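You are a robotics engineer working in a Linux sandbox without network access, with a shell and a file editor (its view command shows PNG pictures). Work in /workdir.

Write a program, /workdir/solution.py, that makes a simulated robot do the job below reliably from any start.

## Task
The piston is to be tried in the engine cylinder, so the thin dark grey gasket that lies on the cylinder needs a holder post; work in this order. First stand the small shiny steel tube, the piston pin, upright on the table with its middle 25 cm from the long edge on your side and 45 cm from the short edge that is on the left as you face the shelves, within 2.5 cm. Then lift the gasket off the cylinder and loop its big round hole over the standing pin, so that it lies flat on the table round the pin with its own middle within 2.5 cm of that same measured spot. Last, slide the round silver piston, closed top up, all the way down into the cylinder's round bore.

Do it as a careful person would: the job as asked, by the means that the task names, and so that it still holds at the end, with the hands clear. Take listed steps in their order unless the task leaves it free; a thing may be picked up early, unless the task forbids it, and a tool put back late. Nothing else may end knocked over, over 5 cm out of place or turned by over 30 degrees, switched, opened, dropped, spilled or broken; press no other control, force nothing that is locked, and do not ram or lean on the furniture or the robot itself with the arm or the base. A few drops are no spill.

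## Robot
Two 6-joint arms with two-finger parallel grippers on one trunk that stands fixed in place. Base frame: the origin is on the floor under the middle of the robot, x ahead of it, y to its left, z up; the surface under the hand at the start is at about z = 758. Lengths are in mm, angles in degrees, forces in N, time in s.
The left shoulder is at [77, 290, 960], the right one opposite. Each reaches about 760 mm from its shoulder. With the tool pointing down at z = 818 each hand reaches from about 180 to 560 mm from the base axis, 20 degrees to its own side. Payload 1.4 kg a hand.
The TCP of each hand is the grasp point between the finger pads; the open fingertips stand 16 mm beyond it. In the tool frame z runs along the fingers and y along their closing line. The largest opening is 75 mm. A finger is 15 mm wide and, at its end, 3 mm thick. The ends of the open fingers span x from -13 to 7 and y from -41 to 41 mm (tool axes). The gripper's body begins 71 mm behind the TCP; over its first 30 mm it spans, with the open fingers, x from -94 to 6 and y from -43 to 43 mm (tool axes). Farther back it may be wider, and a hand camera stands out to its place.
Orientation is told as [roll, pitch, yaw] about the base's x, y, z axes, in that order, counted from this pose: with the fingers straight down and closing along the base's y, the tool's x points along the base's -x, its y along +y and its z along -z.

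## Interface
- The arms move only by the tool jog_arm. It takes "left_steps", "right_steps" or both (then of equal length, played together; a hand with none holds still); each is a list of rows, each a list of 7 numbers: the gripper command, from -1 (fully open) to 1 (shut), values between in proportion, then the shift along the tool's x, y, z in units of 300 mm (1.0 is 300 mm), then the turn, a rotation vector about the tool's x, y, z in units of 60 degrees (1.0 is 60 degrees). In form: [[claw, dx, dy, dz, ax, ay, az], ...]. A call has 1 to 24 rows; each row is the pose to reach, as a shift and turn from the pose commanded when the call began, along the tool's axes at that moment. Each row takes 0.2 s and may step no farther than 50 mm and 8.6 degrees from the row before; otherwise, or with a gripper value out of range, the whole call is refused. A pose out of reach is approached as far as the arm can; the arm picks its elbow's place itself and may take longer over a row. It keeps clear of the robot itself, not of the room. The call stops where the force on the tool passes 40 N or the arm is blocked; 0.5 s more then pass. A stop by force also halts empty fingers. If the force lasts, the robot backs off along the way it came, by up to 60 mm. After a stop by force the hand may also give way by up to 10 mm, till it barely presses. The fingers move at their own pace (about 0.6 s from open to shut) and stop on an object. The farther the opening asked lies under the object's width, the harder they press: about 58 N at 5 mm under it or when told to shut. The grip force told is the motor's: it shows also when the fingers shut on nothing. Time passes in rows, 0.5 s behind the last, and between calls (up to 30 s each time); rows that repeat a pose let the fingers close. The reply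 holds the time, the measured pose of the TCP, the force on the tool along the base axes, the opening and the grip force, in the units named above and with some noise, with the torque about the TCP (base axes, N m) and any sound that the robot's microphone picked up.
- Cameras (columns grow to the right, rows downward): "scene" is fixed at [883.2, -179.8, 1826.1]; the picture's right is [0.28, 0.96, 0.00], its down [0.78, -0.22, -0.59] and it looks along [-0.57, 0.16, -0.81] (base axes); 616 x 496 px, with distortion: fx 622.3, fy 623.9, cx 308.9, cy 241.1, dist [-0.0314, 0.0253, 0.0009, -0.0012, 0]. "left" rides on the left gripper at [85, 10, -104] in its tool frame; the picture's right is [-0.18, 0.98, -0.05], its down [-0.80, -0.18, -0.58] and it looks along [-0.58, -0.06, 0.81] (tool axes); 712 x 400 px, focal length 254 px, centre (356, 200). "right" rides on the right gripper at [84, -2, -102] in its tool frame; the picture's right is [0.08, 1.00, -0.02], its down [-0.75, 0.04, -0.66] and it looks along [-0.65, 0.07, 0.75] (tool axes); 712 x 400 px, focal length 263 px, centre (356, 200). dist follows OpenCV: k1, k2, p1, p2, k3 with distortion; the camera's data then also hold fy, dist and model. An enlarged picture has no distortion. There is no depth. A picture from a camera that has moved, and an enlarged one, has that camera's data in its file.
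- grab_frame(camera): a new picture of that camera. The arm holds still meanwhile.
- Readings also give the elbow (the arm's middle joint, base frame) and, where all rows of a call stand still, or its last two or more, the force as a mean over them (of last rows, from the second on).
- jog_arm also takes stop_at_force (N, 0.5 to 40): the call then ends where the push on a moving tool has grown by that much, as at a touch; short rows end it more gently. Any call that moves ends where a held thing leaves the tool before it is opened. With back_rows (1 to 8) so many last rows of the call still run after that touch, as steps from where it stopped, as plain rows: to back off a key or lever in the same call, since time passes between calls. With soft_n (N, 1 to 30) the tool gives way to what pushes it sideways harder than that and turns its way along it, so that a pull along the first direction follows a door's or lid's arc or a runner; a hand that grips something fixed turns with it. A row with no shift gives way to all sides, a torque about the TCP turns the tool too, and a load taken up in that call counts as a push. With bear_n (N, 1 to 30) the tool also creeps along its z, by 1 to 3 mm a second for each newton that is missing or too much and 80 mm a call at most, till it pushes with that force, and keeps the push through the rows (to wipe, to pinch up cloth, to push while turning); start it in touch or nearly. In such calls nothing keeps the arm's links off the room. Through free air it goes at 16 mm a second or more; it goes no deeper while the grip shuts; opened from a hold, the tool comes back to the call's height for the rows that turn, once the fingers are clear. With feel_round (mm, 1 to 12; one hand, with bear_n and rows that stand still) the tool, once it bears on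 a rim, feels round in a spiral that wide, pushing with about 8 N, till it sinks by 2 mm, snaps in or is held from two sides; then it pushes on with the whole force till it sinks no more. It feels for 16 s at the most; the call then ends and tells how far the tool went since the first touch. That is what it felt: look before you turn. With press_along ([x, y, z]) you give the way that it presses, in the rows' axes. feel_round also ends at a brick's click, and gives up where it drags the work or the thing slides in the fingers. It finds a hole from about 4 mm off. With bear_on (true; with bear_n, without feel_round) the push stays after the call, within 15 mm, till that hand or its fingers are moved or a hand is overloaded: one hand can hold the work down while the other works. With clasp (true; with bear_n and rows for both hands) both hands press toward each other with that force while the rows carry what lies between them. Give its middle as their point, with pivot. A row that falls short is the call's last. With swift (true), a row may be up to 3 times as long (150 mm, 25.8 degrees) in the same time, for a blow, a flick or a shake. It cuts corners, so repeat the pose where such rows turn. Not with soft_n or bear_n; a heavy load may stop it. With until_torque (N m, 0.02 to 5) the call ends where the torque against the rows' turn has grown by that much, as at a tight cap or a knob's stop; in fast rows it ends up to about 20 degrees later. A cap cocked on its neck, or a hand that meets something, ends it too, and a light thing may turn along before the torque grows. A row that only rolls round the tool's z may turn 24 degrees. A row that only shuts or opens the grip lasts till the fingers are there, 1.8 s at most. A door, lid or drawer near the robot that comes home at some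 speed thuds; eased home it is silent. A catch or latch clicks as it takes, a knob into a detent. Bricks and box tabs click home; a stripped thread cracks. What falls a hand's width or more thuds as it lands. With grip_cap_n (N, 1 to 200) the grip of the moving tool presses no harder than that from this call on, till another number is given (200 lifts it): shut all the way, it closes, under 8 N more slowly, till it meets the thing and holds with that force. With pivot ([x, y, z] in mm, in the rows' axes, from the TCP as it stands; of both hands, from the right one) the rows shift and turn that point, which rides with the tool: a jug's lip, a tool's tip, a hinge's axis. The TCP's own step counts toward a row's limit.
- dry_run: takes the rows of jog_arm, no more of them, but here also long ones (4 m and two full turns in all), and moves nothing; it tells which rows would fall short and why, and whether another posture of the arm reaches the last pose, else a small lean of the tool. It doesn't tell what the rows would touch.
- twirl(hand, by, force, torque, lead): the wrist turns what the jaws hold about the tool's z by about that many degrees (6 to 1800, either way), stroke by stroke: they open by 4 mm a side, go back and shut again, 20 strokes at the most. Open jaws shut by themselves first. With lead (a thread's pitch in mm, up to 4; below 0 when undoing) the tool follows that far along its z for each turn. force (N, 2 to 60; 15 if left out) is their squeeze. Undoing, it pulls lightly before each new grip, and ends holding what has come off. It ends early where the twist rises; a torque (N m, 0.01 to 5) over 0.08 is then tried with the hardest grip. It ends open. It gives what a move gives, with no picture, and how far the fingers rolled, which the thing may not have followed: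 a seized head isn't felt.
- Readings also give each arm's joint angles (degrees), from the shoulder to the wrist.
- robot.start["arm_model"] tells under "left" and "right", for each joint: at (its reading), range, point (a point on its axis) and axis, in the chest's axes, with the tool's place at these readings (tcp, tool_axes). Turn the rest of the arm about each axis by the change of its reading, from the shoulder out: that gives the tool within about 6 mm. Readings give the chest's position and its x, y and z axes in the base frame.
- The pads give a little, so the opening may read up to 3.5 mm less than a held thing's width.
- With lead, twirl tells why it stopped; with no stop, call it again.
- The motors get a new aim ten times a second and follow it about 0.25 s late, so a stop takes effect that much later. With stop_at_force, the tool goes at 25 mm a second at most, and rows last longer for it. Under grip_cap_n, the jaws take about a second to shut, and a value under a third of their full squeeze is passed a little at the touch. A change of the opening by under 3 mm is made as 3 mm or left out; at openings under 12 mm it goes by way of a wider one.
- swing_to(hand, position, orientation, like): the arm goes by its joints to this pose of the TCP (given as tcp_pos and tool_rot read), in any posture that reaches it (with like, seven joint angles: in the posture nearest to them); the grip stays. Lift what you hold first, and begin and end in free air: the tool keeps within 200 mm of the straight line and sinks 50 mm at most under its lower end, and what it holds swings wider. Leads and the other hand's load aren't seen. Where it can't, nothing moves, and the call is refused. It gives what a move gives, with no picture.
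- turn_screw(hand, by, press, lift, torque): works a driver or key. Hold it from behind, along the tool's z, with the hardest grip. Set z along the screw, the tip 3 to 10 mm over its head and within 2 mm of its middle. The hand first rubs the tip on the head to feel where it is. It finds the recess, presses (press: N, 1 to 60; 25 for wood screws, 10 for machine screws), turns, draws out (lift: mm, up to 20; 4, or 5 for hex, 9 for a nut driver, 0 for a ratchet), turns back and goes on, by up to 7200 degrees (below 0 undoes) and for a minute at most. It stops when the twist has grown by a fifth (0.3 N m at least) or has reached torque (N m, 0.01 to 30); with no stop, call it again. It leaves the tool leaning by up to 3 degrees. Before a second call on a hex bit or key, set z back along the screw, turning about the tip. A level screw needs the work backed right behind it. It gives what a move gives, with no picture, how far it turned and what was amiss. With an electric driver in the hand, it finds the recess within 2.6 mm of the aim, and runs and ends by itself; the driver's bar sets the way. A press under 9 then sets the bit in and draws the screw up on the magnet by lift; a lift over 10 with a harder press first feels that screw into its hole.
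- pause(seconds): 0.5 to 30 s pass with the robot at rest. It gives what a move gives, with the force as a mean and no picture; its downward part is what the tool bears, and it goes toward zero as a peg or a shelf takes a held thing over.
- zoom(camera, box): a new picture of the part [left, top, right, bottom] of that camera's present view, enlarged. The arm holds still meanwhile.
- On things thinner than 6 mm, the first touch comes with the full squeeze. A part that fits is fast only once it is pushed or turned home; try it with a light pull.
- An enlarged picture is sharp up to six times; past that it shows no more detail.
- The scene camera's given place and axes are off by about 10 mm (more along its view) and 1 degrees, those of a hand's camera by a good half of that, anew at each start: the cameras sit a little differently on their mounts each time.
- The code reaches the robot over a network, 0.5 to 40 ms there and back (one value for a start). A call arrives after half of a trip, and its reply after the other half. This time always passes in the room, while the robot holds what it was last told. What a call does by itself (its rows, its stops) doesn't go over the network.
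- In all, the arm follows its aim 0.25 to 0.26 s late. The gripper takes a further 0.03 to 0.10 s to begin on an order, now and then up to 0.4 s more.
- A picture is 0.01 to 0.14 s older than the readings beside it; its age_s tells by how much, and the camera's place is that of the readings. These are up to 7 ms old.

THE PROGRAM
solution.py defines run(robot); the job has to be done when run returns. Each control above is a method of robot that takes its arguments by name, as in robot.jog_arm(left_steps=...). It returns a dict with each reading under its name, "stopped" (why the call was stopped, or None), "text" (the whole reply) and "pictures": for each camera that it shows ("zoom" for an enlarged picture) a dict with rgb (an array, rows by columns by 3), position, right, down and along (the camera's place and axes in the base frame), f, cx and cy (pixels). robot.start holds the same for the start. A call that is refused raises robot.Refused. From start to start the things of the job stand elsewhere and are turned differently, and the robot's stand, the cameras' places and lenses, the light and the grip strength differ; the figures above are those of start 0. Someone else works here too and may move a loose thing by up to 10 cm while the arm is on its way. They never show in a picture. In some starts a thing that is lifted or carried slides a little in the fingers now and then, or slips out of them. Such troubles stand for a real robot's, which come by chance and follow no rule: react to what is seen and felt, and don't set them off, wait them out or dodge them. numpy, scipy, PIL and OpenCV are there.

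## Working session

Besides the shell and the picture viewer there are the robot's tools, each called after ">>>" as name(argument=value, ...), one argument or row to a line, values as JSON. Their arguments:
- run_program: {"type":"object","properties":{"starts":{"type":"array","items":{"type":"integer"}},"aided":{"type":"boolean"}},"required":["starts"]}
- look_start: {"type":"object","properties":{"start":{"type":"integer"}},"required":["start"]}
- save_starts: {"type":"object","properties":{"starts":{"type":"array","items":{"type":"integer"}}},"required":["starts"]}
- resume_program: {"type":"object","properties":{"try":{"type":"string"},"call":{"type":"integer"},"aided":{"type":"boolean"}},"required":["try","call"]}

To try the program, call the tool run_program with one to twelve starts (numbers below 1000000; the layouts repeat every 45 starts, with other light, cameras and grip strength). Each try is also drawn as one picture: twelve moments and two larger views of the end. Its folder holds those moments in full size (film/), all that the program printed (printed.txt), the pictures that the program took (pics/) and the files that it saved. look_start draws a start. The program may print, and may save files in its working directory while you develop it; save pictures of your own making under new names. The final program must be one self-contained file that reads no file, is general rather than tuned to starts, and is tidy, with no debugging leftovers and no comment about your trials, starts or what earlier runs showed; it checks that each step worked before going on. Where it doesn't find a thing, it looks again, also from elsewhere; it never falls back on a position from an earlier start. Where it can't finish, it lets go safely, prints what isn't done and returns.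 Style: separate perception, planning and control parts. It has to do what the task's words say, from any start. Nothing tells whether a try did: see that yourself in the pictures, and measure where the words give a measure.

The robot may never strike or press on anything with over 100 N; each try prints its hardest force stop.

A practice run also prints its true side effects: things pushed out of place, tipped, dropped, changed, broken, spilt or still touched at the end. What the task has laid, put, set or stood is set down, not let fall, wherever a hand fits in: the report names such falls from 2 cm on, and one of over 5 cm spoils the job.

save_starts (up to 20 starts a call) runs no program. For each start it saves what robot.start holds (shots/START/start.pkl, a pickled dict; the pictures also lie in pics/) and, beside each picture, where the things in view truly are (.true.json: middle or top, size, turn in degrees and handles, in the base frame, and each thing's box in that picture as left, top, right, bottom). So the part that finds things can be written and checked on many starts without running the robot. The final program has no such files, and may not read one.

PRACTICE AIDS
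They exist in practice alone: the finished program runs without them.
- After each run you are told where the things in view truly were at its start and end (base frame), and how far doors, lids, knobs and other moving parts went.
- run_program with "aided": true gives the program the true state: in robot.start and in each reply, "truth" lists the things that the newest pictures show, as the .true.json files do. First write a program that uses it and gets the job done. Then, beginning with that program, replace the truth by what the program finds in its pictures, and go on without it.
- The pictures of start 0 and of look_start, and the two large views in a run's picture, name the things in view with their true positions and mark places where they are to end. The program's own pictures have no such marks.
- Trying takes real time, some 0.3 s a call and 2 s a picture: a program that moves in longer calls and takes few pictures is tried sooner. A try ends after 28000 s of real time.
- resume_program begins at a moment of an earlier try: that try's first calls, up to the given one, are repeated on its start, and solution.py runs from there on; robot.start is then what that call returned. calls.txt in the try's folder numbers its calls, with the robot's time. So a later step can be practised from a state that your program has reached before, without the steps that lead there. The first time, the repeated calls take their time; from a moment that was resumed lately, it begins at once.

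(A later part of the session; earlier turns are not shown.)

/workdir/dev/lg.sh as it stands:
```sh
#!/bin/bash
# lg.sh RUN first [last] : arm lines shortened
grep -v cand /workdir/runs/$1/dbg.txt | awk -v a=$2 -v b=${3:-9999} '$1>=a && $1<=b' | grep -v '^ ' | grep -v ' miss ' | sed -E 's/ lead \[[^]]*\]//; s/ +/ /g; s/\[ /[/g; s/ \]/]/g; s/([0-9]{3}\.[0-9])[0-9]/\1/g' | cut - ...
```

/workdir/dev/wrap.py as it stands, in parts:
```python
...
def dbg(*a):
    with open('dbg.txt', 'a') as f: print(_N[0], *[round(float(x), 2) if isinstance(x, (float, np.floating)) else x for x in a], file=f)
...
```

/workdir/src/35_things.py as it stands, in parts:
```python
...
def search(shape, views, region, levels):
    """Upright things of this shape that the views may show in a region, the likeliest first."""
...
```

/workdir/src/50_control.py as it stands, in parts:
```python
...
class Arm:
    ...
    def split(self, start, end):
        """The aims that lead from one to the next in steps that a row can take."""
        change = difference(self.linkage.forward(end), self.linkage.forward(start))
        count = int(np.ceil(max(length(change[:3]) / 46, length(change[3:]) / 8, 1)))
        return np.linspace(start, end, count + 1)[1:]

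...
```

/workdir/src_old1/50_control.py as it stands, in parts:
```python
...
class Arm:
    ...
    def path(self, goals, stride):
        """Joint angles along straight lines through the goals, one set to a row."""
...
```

View /workdir/runs/040_start45/film.png

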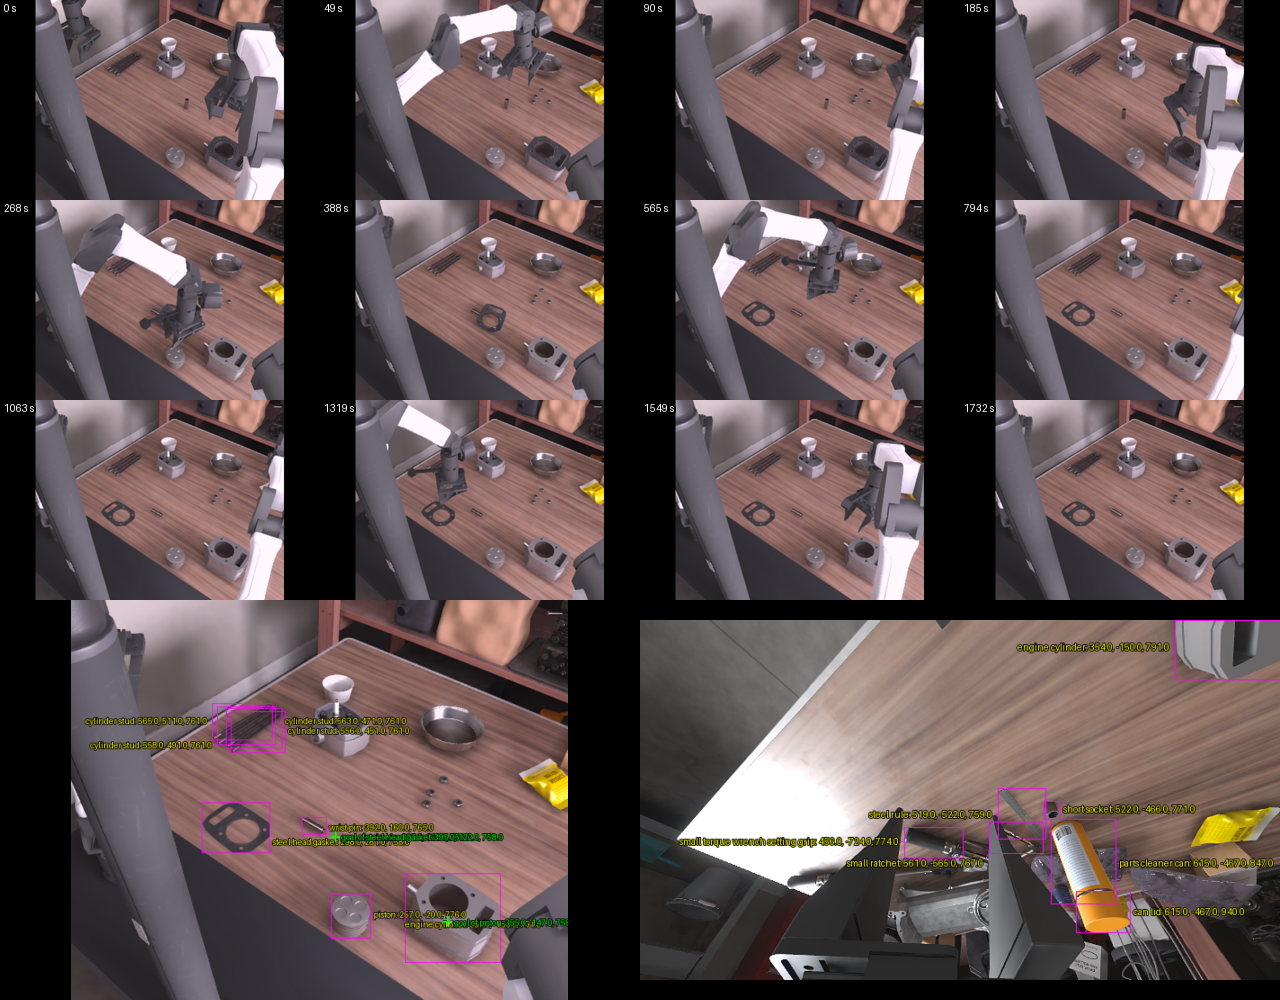

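```bash
cd /workdir && dev/lg.sh 040_start45 99 116; cat src/35_things.py | sed -n '100,469p'
```

```text
99 r 214.9 [355.1 -149.6 854.3] F [-1.1 -1.1 -0.8] w 33.1 0.0 
100 r 217.5 [350.0 -73.63 850.4] F [-4.2 -3.5 0.] w 33.1 0.0 
101 GLANCE gasket [353.3 -113.9 828.2] [-0.26 0.57 -0.43] -91.11 0.9
102 r 219.3 [349.2 -73.39 835.1] F [0.8 0.3 0.7] w 33.1 0.0 
103 r 220.9 [348.8 -73.4 822.3] F [0.3 0.1 1.1] w 33.1 0.1 
104 r 223.0 [348.8 -73.16 822.1] F [2. 0. 1.9] w 17.6 21.8 
105 r 225.0 [352.5 -115.0 844.9] F [0.5 0.5 -2.8] w 16.6 22.2 
106 TRUTH {'gasket': ([345.0, -127.0, 836.0], -102.0, 10)}
106 HOLD gasket [-6.58 -1.15 0.34] -11.49 0.36 tilted [-6.82 -0.3 -4.72] [6.95 -6.49] 0.91
107 r 232.4 [396.2 62.03 866.9] F [-1.5 -2.5 -1.4] w 12.6 21.4 
108 r 234.4 [385.9 110.8 871.9] F [0.7 0. -0.1] w 0.0 44.7 stopped in row 6 (right hand): the held thing left the tool; the commanded pose is now the measured one
109 r 235.1 [385.9 110.8 871.9] F [-0.3 -0.8 0.1] w 0.0 44.7 
109 SETBACK the right arm stopped (stopped in row 6 (right hand): the held thing left the tool; the commanded pose is now the measured one)
110 r 236.6 [360.2 78.43 867.2] F [-0.8 -0.5 -0.4] w 0.0 45.0 
111 r 237.9 [360.2 78.43 867.2] F [-0.4 0.2 -0.3] w 11.9 0.1 
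112 r 240.3 [360.3 78.94 915.0] F [-1.6 -3. -2.] w 11.9 0.1 
113 r 245.7 [397.5 -349.6 989.4] F [3.9 -1.1 0.3] w 11.9 0.1 
114 r 249.8 [231.1 -480.1 1006.1] F [1.6 -2.8 1.4] w 11.9 0.0 
115 l 255.0 [407.6 126.7 892.1] F [-3.1 3.1 -0.8] w 40.0 0.0 
116 TRUTH {'st pin': ([392.0, 160.0, 765.0], -180.0, 90), 'gasket': ([406.0, 97.0, 766.0], 15.0, 9)}

    @property
    def radius(self):
        return self.scale * self.shape.radius

    @property
    def height(self):
        return self.scale * self.stretch * self.shape.height

    @property
    def weight(self):
        return self.scale ** 3 * self.shape.weight

    @property
    def tilt(self):
        return angle_between(self.axis, EZ)

    @property
    def foot(self):
        return self.top - self.height * self.axis

    @property
    def bottom(self):
        return self.skin[:, 2].min()

    @property
    def level(self):
        return self.tilt < 5

    @property
    def upside_down(self):
        return self.tilt > 135

    @property
    def on_table(self):
        return self.level and abs(self.foot[2] - TABLE_Z) < 6

    @property
    def levelled(self):
        return replace(self, frame=pose(self.top, turn(self.yaw * EZ)))

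    @property
    def flipped(self):
        """The same body, with its other end taken for the top."""
        return replace(self, frame=self.frame @ pose(-self.height * EZ, turn(180 * EX)))

    def at(self, points):
        """Where points of the usual-sized shape are on this thing."""
        return carry(self.frame, self.scale * np.multiply(points, (1, 1, self.stretch)))

    def spun(self, angle):
        return replace(self, frame=self.frame @ pose(rotation=turn(angle * EZ)))

    def along(self, directions):
        return directions @ self.frame[:3, :3].T

    def moved(self, motion):
        return replace(self, frame=motion @ self.frame)

    def distance(self, points):
        """How far the points are from a simple body that encloses this thing."""
        local = carry(inverse(self.frame), points) / self.scale
        if self.shape.barrel:
            beyond = length(local[..., :2]) - self.shape.radius
        else:
            outward = np.cross(EZ, DECK_RIM[1])
            beyond = (local @ outward.T - (DECK_RIM[0] * outward).sum(1)).max(-1) - 1.3
        height = self.height / self.scale
        gap = box_distance(np.stack([beyond, local[..., 2]], -1), (-np.inf, -height), (0, 0))
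        if self.shape is CYLINDER:
            gap = np.minimum(gap, box_distance(local, (-75, -11, -height), (-50, 11, -15)))
        return self.scale * gap

    @property
    def skin(self):
        """Points round the top and the foot."""
        rim = circle(self.shape.radius, 12) if self.shape.barrel else DECK_RIM
        return self.at(np.vstack([rim[0], rim[0] - self.shape.height * EZ]))

    def outline(self, view):
        """Edge points, their tangents, and which of them face the view."""
        eye = carry(inverse(self.frame), view.eye) / self.scale
        shown = eye[2] > 0.1 * length(eye) or not self.shape.barrel
        parts = [(*self.shape.face, np.full(len(self.shape.face[0]), shown))]
        if self.shape.barrel:
            parts += self.shape.flanks(eye, view.pixels_per_mm(self.top))
            parts += [(points, tangents, facing & (self.axis[2] < 0.5))
                      for points, tangents, facing in self.shape.underside(eye)]
        points, tangents, facing = joined(*parts)
        return self.at(points), self.along(tangents), facing

    def evidence(self, views):
        """How clearly, from 0 to 1, the views show edges where this thing has them."""
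        clear, shown = 0.0, 20.0
        for view in views:
            points, tangents, facing = self.outline(view)
            found = edge_evidence(view, points[facing], tangents[facing])
            clear, shown = clear + found[0].sum(), shown + found[1].sum()
        return clear / shown


def fit(thing, views, reach=3.0, shift=(5, 5, 1), tilt=0.0, size=0.0):
    """The thing fitted to the views; shift, tilt and size say how uncertain each still is."""
    def changed(values):
        growth = values[6] * thing.height * EZ
        return replace(thing, frame=shifted(nudged(thing.frame, values[:6]), growth),
                       scale=thing.scale * (1 + values[6]))

    spread = np.r_[shift, tilt, tilt, 5.0, size]
    reaches = [max(0.5, reach * share) for share in (1, 0.7, 0.45, 0.3, 0.2, 0)]
    values, shares = fit_edges(views, lambda v, view: changed(v).outline(view), np.zeros(7),
                               spread, reaches)
    support = shares[:, 0] @ shares[:, 1] / max(shares[:, 0].sum(), 0.4)
    return replace(changed(values), support=support)


def rated(thing, views):
    """The thing with the support that it has if each view may be a millimetre or two off."""
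    showing = closest_views(thing, views) or views
    supports = [fit(thing, [view], 2.0, (1.5, 1.5, 1.5)).support for view in showing]
    return replace(thing, support=np.mean(supports))


def scan(thing, view, reach):
    """The thing shifted level, within reach, to where its outline meets the most edges."""
    points, tangents, facing = thing.outline(view)
    steps = np.arange(-reach, reach, 0.6)
    shifts = np.array(list(itertools.product(steps, steps, [0])))
    return thing.moved(pose(best_shift(view, points[facing], tangents[facing], shifts)))


def refit(thing, view, shift, tilt=0.0, spin=0.0, starts=16):
    """The best of several fits that start as far from the thing as it may have moved."""
    spread = np.r_[shift, tilt, tilt, min(spin, thing.shape.symmetry)]
    changes = np.random.default_rng(0).uniform(-1, 1, (starts, 6)) * spread
    guesses = [thing, scan(thing, view, 15)]
    guesses += [replace(guess, frame=nudged(guess.frame, change))
                for guess, change in zip(guesses * starts, changes)]
    best = best_supported(fit(guess, [view], 4.0, shift, tilt) for guess in guesses)
    steps = (0, -3.5, -2, -1.3, 1.3, 2, 3.5) if thing.shape.grooves else (0,)
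    return max((fit(best.moved(pose(step * best.axis)), [view], 1.0, shift, tilt) for step in steps),
               key=lambda found: found.evidence([view]))


def best_supported(things):
    return max(things, key=lambda thing: thing.support)


def faintest_circle(thing, views):
    """How clearly the least clear of the thing's circles shows; this tells look-alikes apart."""
    def clarity(radius):
        points, tangents = circle(radius, 48)
        clear, shown = np.hstack([edge_evidence(view, thing.at(points), thing.along(tangents))
                                  for view in views]).sum(1)
        return clear / max(shown, 1)

    return min(map(clarity, thing.shape.circles))


def with_tongues(piston, views):
    """The piston turned so that its x axis runs through the two tongues of its skirt.

    The crown looks the same every quarter turn, but the pin holes lie between the tongues.
    """
    ring, runs = circle(PIN_HOLE_RADIUS, 24)
    votes = np.zeros(2)
    for view, quarter in itertools.product(views, range(4)):
        outward, sideways = level(90 * quarter), level(90 * quarter + 90)
        bulge = np.sqrt(PISTON.radius ** 2 - ring[:, :1] ** 2)
        points = piston.at(bulge * outward + ring[:, :2] @ [sideways, EZ] - PIN_HOLE_DEPTH * EZ)
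        tangents = piston.along(runs[:, :2] @ [sideways, EZ])
        clear, shown = np.max([edge_evidence(view, points + slip * EZ, tangents, 0.05)
                               for slip in (-1, 0, 1)], 0)
        facing = max(unit(view.eye - points.mean(0)) @ piston.along(outward) - 0.05, 0)
        votes[quarter % 2] += facing ** 2 * (clear - 0.3 * shown).mean()
        if facing: dbg('   tongue', quarter, facing, clear.mean(), shown.mean())  #DBG
    return replace(piston, frame=piston.frame @ pose(rotation=turn(90 * votes.argmin() * EZ)))


def in_bore(piston, cylinder):
    return piston.tilt < 10 and length((piston.top - cylinder.top)[:2]) < 15


def piston_in_bore(piston, cylinder, views):
    """The piston at the depth in the bore at which the views show the pockets of its crown."""
    mouth = cylinder.at(circle(cylinder.shape.radius - 2, 36)[0])
    through_mouth = [view.only(mouth) for view in views]

    def seeing(guess):
        return views if guess.top[2] > cylinder.top[2] else through_mouth

    guesses = [Thing(CROWN, pose(cylinder.top + height * EZ, turn(yaw * EZ)), piston.scale)
               for height in np.arange(-cylinder.height - 3, 2) + piston.height
               for yaw in np.arange(-45, 45, 3) + piston.yaw]
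    guesses.sort(key=lambda guess: -guess.evidence(seeing(guess)))
    crown = best_supported(fit(guess, seeing(guess), shift=(2, 2, 3), tilt=3)
                           for guess in guesses[:12])
    return replace(crown, shape=PISTON)


def edge_field(views, chart, z, radius=0.0):
    """The views' mean edge directions, as doubled angles, in the plane at height z.

    With a radius, each edge is taken for one side of a lying barrel and counts for its axis.
    """
    field, seen = np.zeros((*chart.size[::-1], 2), np.float32), np.float32(2)
    for view in views:
        places, runs, strength = view.edges_on_plane(z, 2.0 * view.lens[0, 0])
        rays = places - view.eye
        inward = radius * unit(np.cross(rays, runs))
        places = places + inward - rays * inward[:, 2:] / rays[:, 2:]
        cells = ((places[:, :2] - chart.low) / chart.cell).round().astype(int)
        inside = ((cells >= 0) & (cells < chart.size)).all(1)
        weight = length(runs) * strength ** 2 / (strength ** 2 + 0.04 ** 2)
        votes = weight[:, None] * level(2 * heading(runs.T))[:, :2]
        np.add.at(field, tuple(cells[inside, ::-1].T), votes[inside])
        seen = seen + np.float32(chart.cover(view, view.free, 3.0, z))
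    return cv2.GaussianBlur(field, (0, 0), 1.0) / seen[..., None]


def usual_levels(shape, rest=0.0):
    """Heights of the top, each with its sizes, for a thing that stands on one `rest` high."""
    return [(TABLE_Z + scale * (rest + shape.height), np.arange(0.93, 1.08, 0.035) if rest else [scale])
            for scale in np.arange(0.92, 1.16, 0.03)]


def round_places(shape, views, chart, levels, count):
    """The likeliest places of the shape's circles."""
    found = []
    for z, sizes in levels:
        field = edge_field(views, chart, z)
        for size in sizes:
            outline = joined(*(circle(size * r, 360) for r in shape.circles))
            found += [Thing(shape, pose(chart.places(cell, z)), size, score)
                      for cell, score in highest(agreement(field, chart, *outline), count)]
    return strongest_apart(found, count)


def agreement(field, chart, points, tangents):
    """For each cell, how well a level outline centred there agrees with an edge field."""
    cells = (points[:, 1::-1] / chart.cell).round().astype(int)
    reach = np.abs(cells).max()
    kernel = np.zeros((2 * reach + 1, 2 * reach + 1, 2), np.float32)
    np.add.at(kernel, tuple((cells + reach).T), level(2 * heading(tangents.T))[:, :2] / len(cells))
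    return sum(cv2.filter2D(field[..., i], -1, kernel[..., i], borderType=0) for i in (0, 1))


def highest(score, count):
    """The cells and scores of the highest peaks."""
    cells = np.argwhere((score == cv2.dilate(score, np.ones((9, 9)))) & (score > 0.02))
    cells = cells[np.argsort(-score[tuple(cells.T)])[:count]]
    return [(cell[::-1], score[tuple(cell)]) for cell in cells]


def strongest_apart(things, count):
    best = []
    for thing in sorted(things, key=lambda thing: -thing.support):
        if len(best) < count and all(length(thing.top - other.top) > 12
                                     or thing.axis @ other.axis < 0.95 for other in best):
            best.append(thing)
    return best


def closest_views(thing, views, count=4):
    showing = [view for view in views if view.shows(thing.at(thing.shape.face[0])).mean() > 0.5]
    return sorted(showing, key=lambda view: -view.pixels_per_mm(thing.top))[:count]


def search(shape, views, region, levels):
    """Upright things of this shape that the views may show in a region, the likeliest first."""
    things, unsure, count = [], len(levels) > 1, 32 if shape is PIN else 5
    for guess in round_places(shape, views, Chart(*region, 1.2), levels, count):
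        near = closest_views(guess, views)
        sizes = min(levels, key=lambda pair: abs(pair[0] - guess.top[2]))[1]
        turns = [Thing(shape, pose(guess.top, turn(yaw * EZ)), size)
                 for size in sizes for yaw in np.arange(0, shape.symmetry, 2)]
        turned = max(turns, key=lambda thing: thing.evidence(near))
        things.append(fit(turned, near, shift=(5, 5, len(sizes)), size=0.04 * unsure))
        dbg('   cand', shape.name, guess.top, guess.support, '->', things[-1].top, things[-1].yaw, things[-1].scale, things[-1].support)  #DBG
    return strongest_apart(things, count)


def lying_places(thing, views, chart, count):
    """The likeliest places of a barrel on its side: its flanks and its rims both have to show."""
    radius, found = thing.radius, []
    flanks = sum(edge_field(views, chart, TABLE_Z + radius, side * radius) for side in (1, -1))
    back = edge_field(views, chart, TABLE_Z + 2 * radius - 1.5)
    depths = np.r_[0, thing.scale * np.array(thing.shape.grooves), thing.height]
    for yaw in range(0, 360, 8):
        axis, across = level(yaw), np.sqrt(5 * radius) * level(yaw + 90)
        rims = joined(*(polyline([across, -across] - depth * axis, 0.5) for depth in depths))
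        score = (agreement(flanks, chart, *polyline([0 * axis, -thing.height * axis], 0.5)).clip(0)
                 * agreement(back, chart, *rims).clip(0))
        found += [replace(thing, support=merit, frame=pose(chart.places(cell, TABLE_Z + radius),
                                                           turn(90 * level(yaw + 90))))
                  for cell, merit in highest(np.sqrt(score), count)]
    return strongest_apart(found, count)


def circles_in_space(view, radius, seed, tries=3000):
    """Centres and normals of circles of this radius that pass through triples of edge points."""
    pixels, normals, strength = view.edges
    chance, random = np.clip(strength, 0, 0.08).astype(float) ** 2, np.random.default_rng(seed)
    chosen = random.choice(len(pixels), (20 * tries, 3), p=chance / chance.sum())
    widest = 3 * radius * view.lens[0, 0] / (view.eye[2] - TABLE_Z)
    apart = length(pixels[chosen] - pixels[np.roll(chosen, 1, 1)])
    chosen = chosen[(apart.max(1) < widest) & (apart.min(1) > 0.4 * apart.max(1))][:tries]
    rays = unit(view.rays(pixels))
    runs = unit(view.rays(pixels + normals[:, ::-1] * [1, -1]) - view.rays(pixels))
    rows, columns = np.triu_indices(3)
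    terms = np.concatenate([(rays[:, rows] * other[:, columns] + rays[:, columns] * other[:, rows])[chosen]
                            for other in (rays, 0.1 * runs)], 1)
    cones = np.zeros((len(chosen), 3, 3))
    cones[:, rows, columns] = np.linalg.svd(terms)[2][:, -1]
    cones = cones + cones.transpose(0, 2, 1)
    values, axes = np.linalg.eigh(-cones * np.sign(np.linalg.det(cones))[:, None, None])
    real = (values[:, 0] < -1e-6) & (values[:, 1] > 1e-6)
    (low, middle, high), ahead, aside = values[real].T[..., None], axes[real, :, 0], axes[real, :, 2]
    ahead = -np.sign(ahead[:, 2:]) * ahead * np.sqrt((middle - low) / (high - low))
    aside, steep = aside * np.sqrt((high - middle) / (high - low)), np.sqrt(-high / low)
    return joined(*((view.eye + radius * (ahead * steep - side * aside / steep), -ahead - side * aside)
                    for side in (1, -1)))


def tilted_places(thing, view, region, count):
    """Places, tilted any way, at which one view shows a circle like the thing's."""
    centres, normals = joined(*(circles_in_space(view, thing.radius, seed) for seed in range(20)))
    near = box_distance(centres, np.r_[region[0], TABLE_Z - 10], np.r_[region[1], TABLE_Z + 140]) < 0
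    near &= (normals * unit(view.eye - centres)).sum(1) > 0.3
    centres, normals = centres[near], normals[near]
    across = unit(np.cross(EZ, normals))
    axes = np.stack([across, np.cross(normals, across), normals], 1)
    points, tangents = circle(thing.radius, 32)
    scores = in_batches(lambda i: edge_evidence(view, centres[i, None] + points @ axes[i],
                                                tangents @ axes[i])[0].mean(1), np.arange(len(axes)))
    best = strongest_apart([replace(thing, frame=pose(centres[i], axes[i].T), support=scores[i])
                            for i in np.argsort(-scores)[:200] if scores[i] > 0.4], count)
    if thing.shape.barrel:
        return best + [guess.flipped for guess in best]
    return [guess if guess.axis[2] > 0 else guess.flipped for guess in best]


def best_spin(thing, views):
    """The thing turned about its own axis to where the views show the most of it."""
    angles = {PIN: [0], PISTON: range(0, 180, 10)}.get(thing.shape, range(0, 360, 4))
    return max(map(thing.spun, angles), key=lambda guess: guess.evidence(views))


def search_fallen(thing, views, region, count=4):
    """Where the views may show the thing lying, leaning or upside down, the likeliest first."""
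    found = []
    if thing.shape.barrel:
        guesses = lying_places(thing, views, Chart(*region, 1.5), 200)
        guesses.sort(key=lambda guess: -guess.support * guess.evidence(closest_views(guess, views)) ** 2)
        for guess in guesses[:30]:
            near = closest_views(guess, views)
            for reach in (5.0, 2.0):
                guess = fit(best_spin(guess, near), near, reach, (5, 5, 1), tilt=2)
            found.append(guess)
    for view in views if thing.shape is not PIN else []:
        for guess in tilted_places(thing, view, region, 8):
            for reach in (6.0, 4.0):
                guess = fit(best_spin(guess, [view]), [view], reach, (15, 15, 15), tilt=10)
            if guess.support > 0.4:
                found.append(fit(guess, closest_views(guess, views), 4.0, (5, 5, 5), tilt=4))
    found = strongest_apart([guess for guess in found if guess.bottom > TABLE_Z - 8], count)
    for t in found: dbg('   FALLEN', t.shape.name, t.top, t.axis, t.support)  #DBG
    return found
```

```bash
cd /workdir && cat dev/fall.py; cat dev/ov.py; python3 dev/ov.py 040_start45 101 106 116 117 119 120
```

```text
exec(open('/workdir/dev/rp.py').read())
LOG=[]
def dbg(*a):
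    if a[0]=='PLAN': LOG.append('%s %.1f/%d'%(a[2][0],a[4],round(a[6])))
class Fake(Handler):
    def transfer(s,name,options):
        thing,grip,target=best_transfer(name,options); s.bench.note(target)
rng=np.random.default_rng(1)
for run in sys.argv[2:]:
    b=bench_at(run,140); b.cameras.survey.views=[v for v in loadviews(run) if not v.zoom][:26]
    job=Job.__new__(Job); job.bench=b; job.handler=Fake(b); b.find=lambda s:b.things[s]
    print(run,np.array(b.free_places(b.things[PISTON]))[:,:2].tolist())
    T0=dict(b.things)
    for i in range(10):
        b.things=dict(T0); kind=sys.argv[1]; shape=PIN if kind=='pin' else PISTON; t=T0[shape]; LOG.clear(); t0=time.time()
        if kind=='pin': del b.things[GASKET]; b.handled=set()
        while 1:
            c=(b.spot if kind=='pin' else T0[CYLINDER].top)+rng.uniform(40,200)*level(rng.uniform(0,360) if kind=='pin' else rng.uniform(80,280)); c[2]=TABLE_Z; yaw=rng.uniform(-180,180)
            f=replace(t,frame=pose(c,turn(180*EX)) if kind=='inv' else pose(c+t.radius*EZ,turn(90*level(yaw+90)))).spun(rng.uniform(0,360))
            if stands_free(f,b.all_but(shape)): break
        b.things[shape]=f
        try:
            for k in range(5):
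                if b.things[shape].on_table: break
                job.stand_pin() if kind=='pin' else job.handler.set_aside(b.things[shape])
            res=b.things[shape].on_table
        except Setback as e: res='FAIL'
        print('  ',c[:2].round(),round(yaw),'gap',round(min(o.distance(f.skin).min() for o in b.all_but(shape))),LOG,res,'%.0fs'%(time.time()-t0))
exec(open('/workdir/dev/rp.py').read())
run=sys.argv[1]; calls=[int(a) for a in sys.argv[2:]]
V={v.call:v for v in loadviews(run)}
S=pickle.load(open(f'runs/{run}/states.pkl','rb'))
un = lambda t: t and Thing(dict(pin=PIN, piston=PISTON, gasket=GASKET, cylinder=CYLINDER)[t[0]], *t[1:])
fs=[]
for c in calls:
    c=min(k for k in V if k>=c); v=V[c]; s=pickle.loads(S[min(c,max(S))]); sets=[]
    for t in map(un,s['things']):
        p,_,f=t.outline(v); sets.append(p[f])
    for a in s['arms']:
        if a['load']:
            t=un(a['load']).moved(v.tool); p,_,f=t.outline(v); sets.append(p[f])
    cv2.imwrite(f'v/o{c}.png',overlay(v,*sets)); fs.append(f'v/o{c}.png')
mont(fs,'v/a.png',2,1)
```

View /workdir/v/a.png

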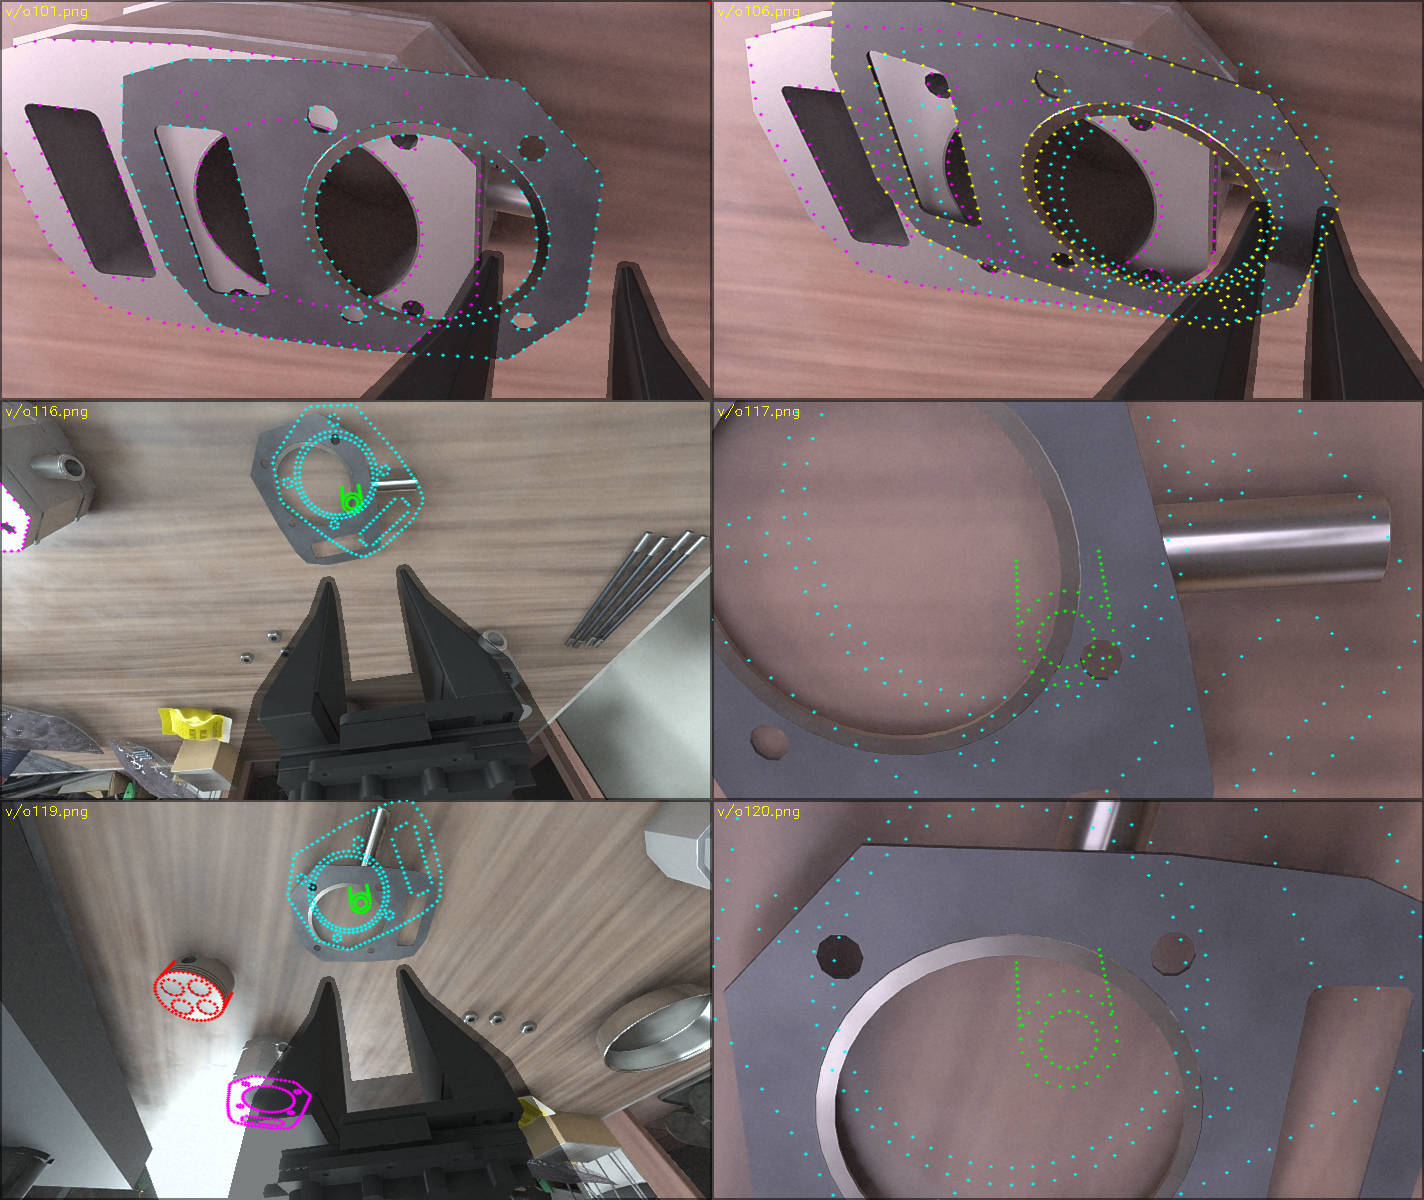

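```bash
cd /workdir && sed -n '1,99p' src/35_things.py
```

```text
# ======================================================================================
# Perception: the things
# ======================================================================================

@dataclass(eq=False)
class Shape:
    """A kind of thing at its usual size. Its origin is the middle of the circle on its top."""

    name: str
    height: float
    circles: tuple
    details: list
    barrel: bool
    symmetry: float
    weight: float
    hollow: float = 0.0
    grooves: tuple = ()
    tongues: float = 0.0

    def __post_init__(self):
        self.face = joined(*(circle(r, 16 + int(r)) for r in self.circles), *self.details)

    @property
    def radius(self):
        return self.circles[0]

    def ring(self, depth, eye):
        """Edge points and tangents round a barrel, and how squarely each faces the eye."""
        points, tangents = circle(self.radius, 36, -depth * EZ)
        return points, tangents, (unit(eye - points) * points)[:, :2].sum(1) / self.radius

    def flanks(self, eye, pixels_per_mm):
        """Parts of a barrel's outline: its sides, and its grooves where they can be told apart."""
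        half = np.degrees(np.arccos(min(1.0, self.radius / length(eye[:2]))))
        depths = np.linspace(0.15, 0.8, 10)[:, None, None] * self.height * EZ
        sides = self.radius * level(heading(eye) + np.array([half, -half])) - depths
        rings = [self.ring(depth, eye) for depth in self.grooves]
        return ([(sides.reshape(20, 3), np.tile(EZ, (20, 1)), np.full(20, half > 50))]
                + [(points, runs, square * pixels_per_mm > 1.5) for points, runs, square in rings])

    def underside(self, eye):
        """Parts of a barrel's outline that show only when it has fallen over."""
        top, foot = self.ring(0, eye), self.ring(self.height, eye)
        from_above, from_below = np.array([eye[2], -self.height - eye[2]]) > 0.1 * length(eye)
        between_tongues = np.abs(foot[0][:, :1]) < self.radius * np.cos(np.radians(TONGUE_ANGLE))
        hem = foot[0] + self.tongues * between_tongues * EZ
        return [(*top[:2], (top[2] > 0.1) & ~from_above), (hem, foot[1], (foot[2] > 0.1) | from_below),
                (hem * [self.hollow, self.hollow, 1], foot[1], np.full(36, from_below))]


def mirrored(half):
    """The corners of a level outline that is symmetric about its x axis."""
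    return [(x, y, 0) for x, y in half] + [(x, -y, 0) for x, y in half[::-1]]


DECK = mirrored([(-50.7, 25.2), (-25.3, 50.6), (25.9, 50.7), (58.8, 47.7), (75, 41.9), (82.2, 21)])
SLOT = mirrored([(52.8, 29.3), (72.3, 29.3)])
DECK_RIM = polyline(DECK, 15, closed=True)
GASKET_DETAILS = [polyline(DECK, 5, closed=True), polyline(SLOT, 5, closed=True, trim=3),
                  *(circle(3.9, 6, hole) for hole in mirrored([(-30.3, 32.2), (26.8, 34.6)]))]
DECK_DETAILS = [(0.976 * points, tangents) for points, tangents in GASKET_DETAILS]
GASKET_MIDDLE = (15.75, 0, 0)
GASKET_WALLS = {180: 17.6, 135: 20.6, -135: 20.6, 90: 17.6, -90: 17.6}  # heading: width
POCKETS = [circle(9.85, 12, middle) for middle in mirrored([(-12.8, 12.8), (12.8, 12.8)])]
RING_GROOVES = (3.46, 4.74, 6.8, 8.06, 11.06, 12.32)
PIN_HOLE_DEPTH, PIN_HOLE_RADIUS = 22.0, 7.0
TONGUE_ANGLE, PAST_TONGUES = 54.0, 7.5

PIN = Shape("pin", 45.5, (6.9, 4.1), [], True, 1, 0.35, 0.6)
PISTON = Shape("piston", 37.5, (32.0,), POCKETS, True, 90, 1.3, 0.9, RING_GROOVES, 6.0)
CROWN = Shape("crown", 0.0, (), POCKETS, False, 90, 0.0)
GASKET = Shape("gasket", 1.2, (33.1, 36.9), GASKET_DETAILS, False, 360, 0.5)
CYLINDER = Shape("cylinder", 66.8, (32.5,), DECK_DETAILS, False, 360, 9.0)


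@dataclass
class Thing:
    """A shape as found. Support is the share of its outline that the pictures show.

    Scale is its size against the usual one, and stretch a further factor on its height alone.
    """

    shape: Shape
    frame: np.ndarray
    scale: float = 1.0
    support: float = 0.0
    stretch: float = 1.0

    @property
    def top(self):
        return self.frame[:3, 3]

    @property
    def axis(self):
        return self.frame[:3, 2]

    @property
    def yaw(self):
        return heading(self.frame[:3, 0])
```

```bash
cd /workdir && cat > dev/gh.py <<'E'
import sys,glob,re,os
for n in sys.argv[1:]:
  for r in sorted(glob.glob(f'/workdir/runs/{int(n):03d}_*'),key=lambda r:int(r.split('start')[1])):
    if not os.path.exists(r+'/dbg.txt'): continue
    out='';on=False;wall=''
    for l in open(r+'/dbg.txt'):
        if ' SLIDE ' in l: wall=l.split()[2]
        if ' PLAN ' in l:
            on='gasket' in l; w=l.split(); pl=f"{w[3][0]} wall {wall} lean {float(w[7]):.0f}"; first=True
        m=re.search(r' w ([\d.]+) ([\d.]+)',l)
        if on and m and float(m[2])>15 and (float(m[1])>3 or 'left the tool' in l):
            if first: out+=' | '+pl+f' F{float(m[2]):.0f}:'; first=False; last=None
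            if last is None or abs(float(m[1])-last)>.25: out+=' '+m[1]; last=float(m[1])
        m=re.search(r'HOLD gasket \[.*?\] (\S+) (\S+) tilted \[.*?\] \[(.*?)\] (\S+)',l)
        if m: out+=f" H({float(m[1]):.0f};{','.join('%.0f'%float(x) for x in m[3].split())})"
    print(os.path.basename(r)[1:].replace('_start','/'),out)
E
python3 dev/gh.py 36 37 39 40
```

```text
36/0  | r wall 180 lean -0 F22: 18.0 H(-6;0,-0) H(-11;-13,-27) | l wall 180 lean -0 F21: 17.0 H(0;0,0) H(-0;-0,0)
36/1  | l wall -135 lean -0 F25: 18.2 H(2;-0,0) H(0;-0,-0)
36/4  | r wall -135 lean 30 F21: 17.1 H(-2;-1,1) H(-0;-0,-0)
36/11  | l wall -135 lean -0 F24: 17.5 H(1;-0,-0) H(-0;-0,0)
36/12  | r wall 180 lean 25 F22: 17.7 H(-5;-0,0) H(0;0,-1)
36/13  | l wall -135 lean -0 F22: 18.4 H(2;-0,-0) H(-0;-0,0)
36/14  | l wall 180 lean 30 F25: 18.0 H(-7;-0,0) H(0;-0,0) 17.7
36/15  | r wall 180 lean 20 F21: 17.6 H(-3;-0,0) H(0;-0,0)
36/16  | l wall 180 lean -0 F21: 18.7 H(0;-0,-0) H(-1;2,-2)
36/18  | l wall 180 lean -0 F21: 18.6 H(0;-0,0) H(0;-0,0)
36/19  | l wall 180 lean 25 F22: 18.3 H(-1;-0,-0) H(0;-0,-0)
36/29  | r wall -135 lean 25 F23: 16.9 H(-8;-2,1) H(0;0,-0)
37/4  | r wall 180 lean 35 F21: 17.4 H(-3;-0,0) H(0;-0,0)
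37/20  | l wall -135 lean -0 F23: 17.5 H(-1;-0,0) H(0;-0,-0)
37/21  | l wall 180 lean -0 F21: 17.8 H(-2;-0,-0) H(0;-0,0)
37/22  | r wall 180 lean 25 F24: 17.0 H(-13;-0,0) H(0;-0,-0)
37/23  | l wall -135 lean -0 F22: 18.7 H(1;-0,-0) H(0;-0,0) 18.4
37/24  | r wall -135 lean 38 F22: 18.0 H(-1;-1,0) H(-0;-0,0)
37/25  | l wall -135 lean 10 F23: 17.4 H(2;-0,0) H(-0;0,-0)
37/26  | l wall 180 lean 30 F20: 17.7 H(-6;-0,0) H(0;-0,0)
37/27  | l wall 180 lean -0 F22: 17.5 H(0;1,-0) H(0;-0,0)
37/28  | l wall 180 lean -0 F22: 18.5 H(1;-0,0) 17.8 H(-2;3,-5)
37/47  | l wall -135 lean -0 F23: 17.3 H(1;-0,0) H(-0;-0,-0) 17.0
37/50 
39/49  | r wall -135 lean 30 F21: 17.0 H(-0;-0,-0) H(-0;-1,-1)
39/50  | r wall -135 lean 40 F22: 18.0 H(-4;-1,0) H(-1;-1,-0)
39/65  | l wall -135 lean -0 F24: 17.5 H(1;-0,-0) H(-0;-0,-0)
39/67  | r wall 180 lean 20 F21: 18.1 H(-6;-0,-0) H(0;-0,-0)
39/68  | l wall -135 lean -0 F22: 18.6 H(2;-0,-0) H(-0;-0,0)
39/69  | r wall -135 lean 38 F24: 18.4 H(-2;-0,0) H(-0;-0,0)
39/72  | l wall 180 lean -0 F22: 18.0 H(-3;0,-0) H(-0;0,0)
39/74  | r wall -135 lean 25 F22: 17.6 H(-2;-0,1) H(-1;-0,0) 17.3
40/45  | r wall 180 lean -0 F22: 17.6 16.6 H(-11;7,-6) 12.6 0.0 | l wall 180 lean -0 F20: 18.4 H(2;-0,-0) H(-0;0,-0)
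40/46  | l wall -135 lean -0 F24: 17.7 H(3;-0,-0) 17.2 H(2;0,0)
40/48  | r wall 180 lean 35 F22: 17.0 H(-7;-0,0) H(-0;-0,-0)
40/51  | l wall 180 lean 25 F22: 17.9 H(-6;-0,0) H(0;-0,0) 17.6
40/52  | l wall 180 lean -0 F23: 18.5 H(1;0,-0) H(-0;0,-0)
40/53  | r wall -135 lean 45 F24: 17.7 17.4 H(0;-0,-0) H(-1;-0,-0)
40/54  | l wall -135 lean -0 F21: 17.5 H(4;-1,1) H(-0;-0,-1)
40/55  | r wall -135 lean 10 F25: 18.5 H(-2;-0,0) H(1;-0,-0) 18.2
40/56  | l wall -135 lean -0 F25: 17.8 H(4;-1,-0) H(-0;0,0)
40/57  | r wall 180 lean 25 F22: 17.9 H(-1;-1,0) H(-0;-1,-0)
40/58  | l wall -135 lean -0 F22: 18.1 H(1;-1,0) 17.1 H(1;5,-2)
40/59  | l wall 180 lean 30 F24: 18.1 H(-6;-0,1) H(0;-0,-0)
```

```bash
cd /workdir && cat > dev/ph.py <<'E'
import sys,glob,re,os
for n in sys.argv[1:]:
  for r in sorted(glob.glob(f'/workdir/runs/{int(n):03d}_*'),key=lambda r:int(r.split('start')[1])):
    if not os.path.exists(r+'/dbg.txt'): continue
    out='';cnt={}
    for l in open(r+'/dbg.txt'):
        m=re.search(r'HOLD (\w+) \[.*?\] (\S+) (\S+) tilted \[(.*?)\] \[(.*?)\] (\S+)',l)
        if m:
            cnt[m[1]]=cnt.get(m[1],0)+1
            if cnt[m[1]]<=2:
                import numpy as np
                out+=(f" {m[1][:3]}" if cnt[m[1]]==1 else '')+f" {float(m[4].split()[2]):.1f}/{np.hypot(*map(float,m[5].split())):.0f}"
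    print(os.path.basename(r)[1:].replace('_start','/'),out)
E
python3 dev/ph.py 36 37 39 40; dev/lg.sh 036_start0 92 112 | cut -c1-130
```

```text
36/0  pin -0.6/2 0.8/2 gas 0.5/0 -7.7/30 pis 0.3/0 0.1/0
36/1  pin 1.2/2 0.8/2 gas -0.3/0 -0.2/0 pis -0.3/0 -0.3/0
36/4  pin 0.0/2 0.1/1 gas -1.3/1 0.4/0 pis -0.7/0 -0.1/0
36/11  pin 4.5/1 0.1/4 gas -0.3/0 0.1/0 pis -0.5/0 0.1/0
36/12  pin 0.0/1 1.5/1 gas 0.3/0 -0.0/1 pis -0.1/0 -0.6/0
36/13  pin 1.0/1 0.7/1 gas 0.6/0 -0.1/0 pis 0.5/0 0.1/0
36/14  pin 1.4/1 0.2/0 gas -0.4/0 0.1/0 pis -0.6/0 0.0/0
36/15  pin -0.7/2 0.8/2 gas -0.5/0 -1.0/0 pis 0.8/0 -2.5/1
36/16  pin -0.5/1 0.3/1 gas 0.9/0 -1.7/3 pis 0.3/0 -0.4/0
36/18  pin 0.3/1 0.6/0 gas 0.9/0 -0.4/0 pis 0.5/0 -0.3/0
36/19  pin 2.0/1 0.9/1 gas 0.4/0 0.0/0 pis 0.6/0 0.1/0
36/29  pin 5.1/6 -2.9/2 gas 0.5/2 -0.1/0 pis -1.5/0 -0.1/0
37/4  pin 2.6/0 -4.9/1 gas 0.4/0 -0.5/0 pis -1.7/2 0.6/1
37/20  pin -1.2/1 0.5/1 gas 0.5/0 -0.4/0 pis -0.7/0 -0.4/0
37/21  pin 1.2/2 2.2/3 gas 0.0/0 0.2/0 pis 0.2/0 0.1/0
37/22  pin -3.6/1 0.0/0 gas -0.7/0 -0.4/0 pis -1.3/0 -0.1/0
37/23  pin -2.8/0 0.0/0 gas 0.2/0 0.2/0 pis 0.1/0 0.4/0
37/24  pin -0.2/1 -0.2/0 gas -1.4/1 -0.1/0 pis 0.3/0 -0.4/0
37/25  pin 0.6/2 1.1/2 gas 1.1/0 -0.3/0 pis 0.3/0 -0.3/0
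37/26  pin 0.6/6 -0.3/1 gas 0.7/0 -0.6/0 pis -0.0/0 -0.2/0
37/27  pin 0.8/2 1.7/2 gas -0.6/1 1.1/0 pis -19.4/0 0.0/0
37/28  pin 0.7/2 1.2/2 gas 0.2/1 -5.4/6 pis 0.1/0 0.1/0
37/47  pin 2.5/0 1.1/0 gas 0.2/1 -0.8/1 pis 0.4/0 0.4/0
37/50 
39/49  pin 1.7/1 -2.8/1 gas -1.1/0 0.1/1 pis -0.9/0 -0.4/0
39/50  pin 0.0/0 -2.8/0 gas -0.7/1 -0.5/1 pis -0.1/0 -0.5/0
39/65  pin 0.1/1 -1.7/0 gas 0.4/0 0.1/0 pis 0.1/0 -1.0/0
39/67  pin -0.1/1 0.1/2 gas 0.5/0 -1.2/0 pis -0.5/0 -0.3/0
39/68  pin -2.8/0 -0.0/1 gas -0.4/0 0.9/0 pis 0.3/0 -0.2/0
39/69  pin -1.0/1 -0.1/2 gas 0.2/0 -0.1/0 pis -0.5/0 -0.1/0
39/72  pin -0.5/3 3.7/4 gas 0.3/0 0.2/0 pis -0.6/0 -4.3/0
39/74  pin 0.0/1 1.7/1 gas -0.0/1 -0.4/0 pis -0.2/0 0.1/0
40/45  pin 0.9/1 0.9/1 gas -4.7/10 0.4/0
40/46  pin 0.1/2 0.0/2 gas -0.1/0 -1.2/0 pis -0.3/0 0.2/0
40/48  pin 0.8/1 -0.3/0 gas -1.4/0 -0.1/1 pis -0.4/0 -0.1/0
40/51  pin 1.8/0 0.0/1 gas 0.4/0 0.1/0 pis 0.5/0 0.5/0
40/52  pin -1.7/1 0.5/1 gas 0.3/0 -0.2/0 pis -0.7/0 -0.2/0
40/53  pin 0.3/0 -0.1/5 gas -0.6/0 -0.2/0 pis -0.6/0 -0.0/0
40/54  pin -4.6/5 -0.6/1 gas -0.0/1 -0.9/1 pis 0.3/0 0.2/0
40/55  pin 1.2/1 0.3/1 gas 0.1/1 -0.3/0 pis -0.1/0 0.1/0
40/56  pin 5.4/4 -0.0/0 gas 0.2/1 -0.0/0 pis -0.0/0 -0.0/0
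40/57  pin 0.0/0 -0.0/1 gas -0.1/1 -0.6/1 pis -0.7/0 -0.3/0
40/58  pin 0.1/0 0.1/0 gas 0.6/1 -3.9/5 pis 0.3/0 0.0/0
40/59  pin 0.9/1 0.2/0 gas -0.1/1 0.4/0 pis -0.3/0 0.2/0
92 r 178.9 [349.6 -78.35 834.2] F [0.1 -0.6 2.] w 33.0 0.2 
93 r 180.5 [349.5 -78.63 822.7] F [-0.4 0.1 1.9] w 33.0 0.0 
94 r 182.4 [349.2 -79.04 821.3] F [1.2 0.3 2.1] w 18.0 21.7 
95 r 184.3 [352.7 -121.1 844.0] F [-0.2 1.2 -2.8] w 18.0 22.0 
96 TRUTH {'gasket': ([348.0, -129.0, 842.0], -95.0, 1)}
96 HOLD gasket [-3.73 -0.71 0.3] -5.62 0.93 tilted [-3.83 -0.65 0.48] [0.26 -0.08] 0.93
97 r 190.2 [397.0 77.61 852.6] F [0.5 -0.6 1.1] w 0.5 58.1 
98 r 191.9 [393.9 103.5 845.8] F [2.4 5.9 8.4] w 0.5 57.5 
99 TRUTH {'gasket': ([396.0, 54.0, 819.0], -37.0, 89)}
99 HOLD gasket [3.67 -16.05 -0.27] -10.65 0.05 tilted [-3.4 -22.45 -7.73] [-13.21 -27.44] 0.09
100 r 196.9 [395.9 108.6 820.7] F [-1.1 0.9 14.7] w 0.5 58.2 
101 r 200.3 [391.0 122.7 782.9] F [-4.4 -2.1 17.2] w 0.5 58.2 
102 r 202.0 [391.2 122.1 782.2] F [-3.6 0.1 17.] w 0.5 57.5 
103 r 203.7 [391.0 121.3 781.8] F [-1.9 2.4 18.7] w 0.5 57.8 
104 r 204.8 [386.0 109.3 783.7] F [-5.3 -7.5 -0.2] w 0.5 58.1 
105 r 205.8 [387.8 111.5 785.3] F [0.3 1.2 -0.5] w 0.5 58.0 
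106 r 206.7 [387.6 109.5 785.9] F [-0.2 1. -1.7] w 0.5 58.1 
107 r 208.2 [388.0 112.4 785.1] F [-2.3 -1.9 -0.1] w 0.5 57.8 
108 r 209.5 [389.5 111.4 784.3] F [2.6 5.1 2.7] w 0.5 57.9 
109 r 210.8 [387.7 108.7 783.4] F [-3.3 -3.7 1.] w 0.5 58.3 
110 r 212.3 [363.2 75.34 778.3] F [3.1 5.1 1.8] w 0.5 57.6 
111 r 213.7 [362.7 74.15 778.9] F [-1.3 -1.9 1.2] w 12.5 0.1 
112 r 216.4 [361.3 74.14 841.7] F [0.1 0.1 -1.7] w 12.5 0.1 
```

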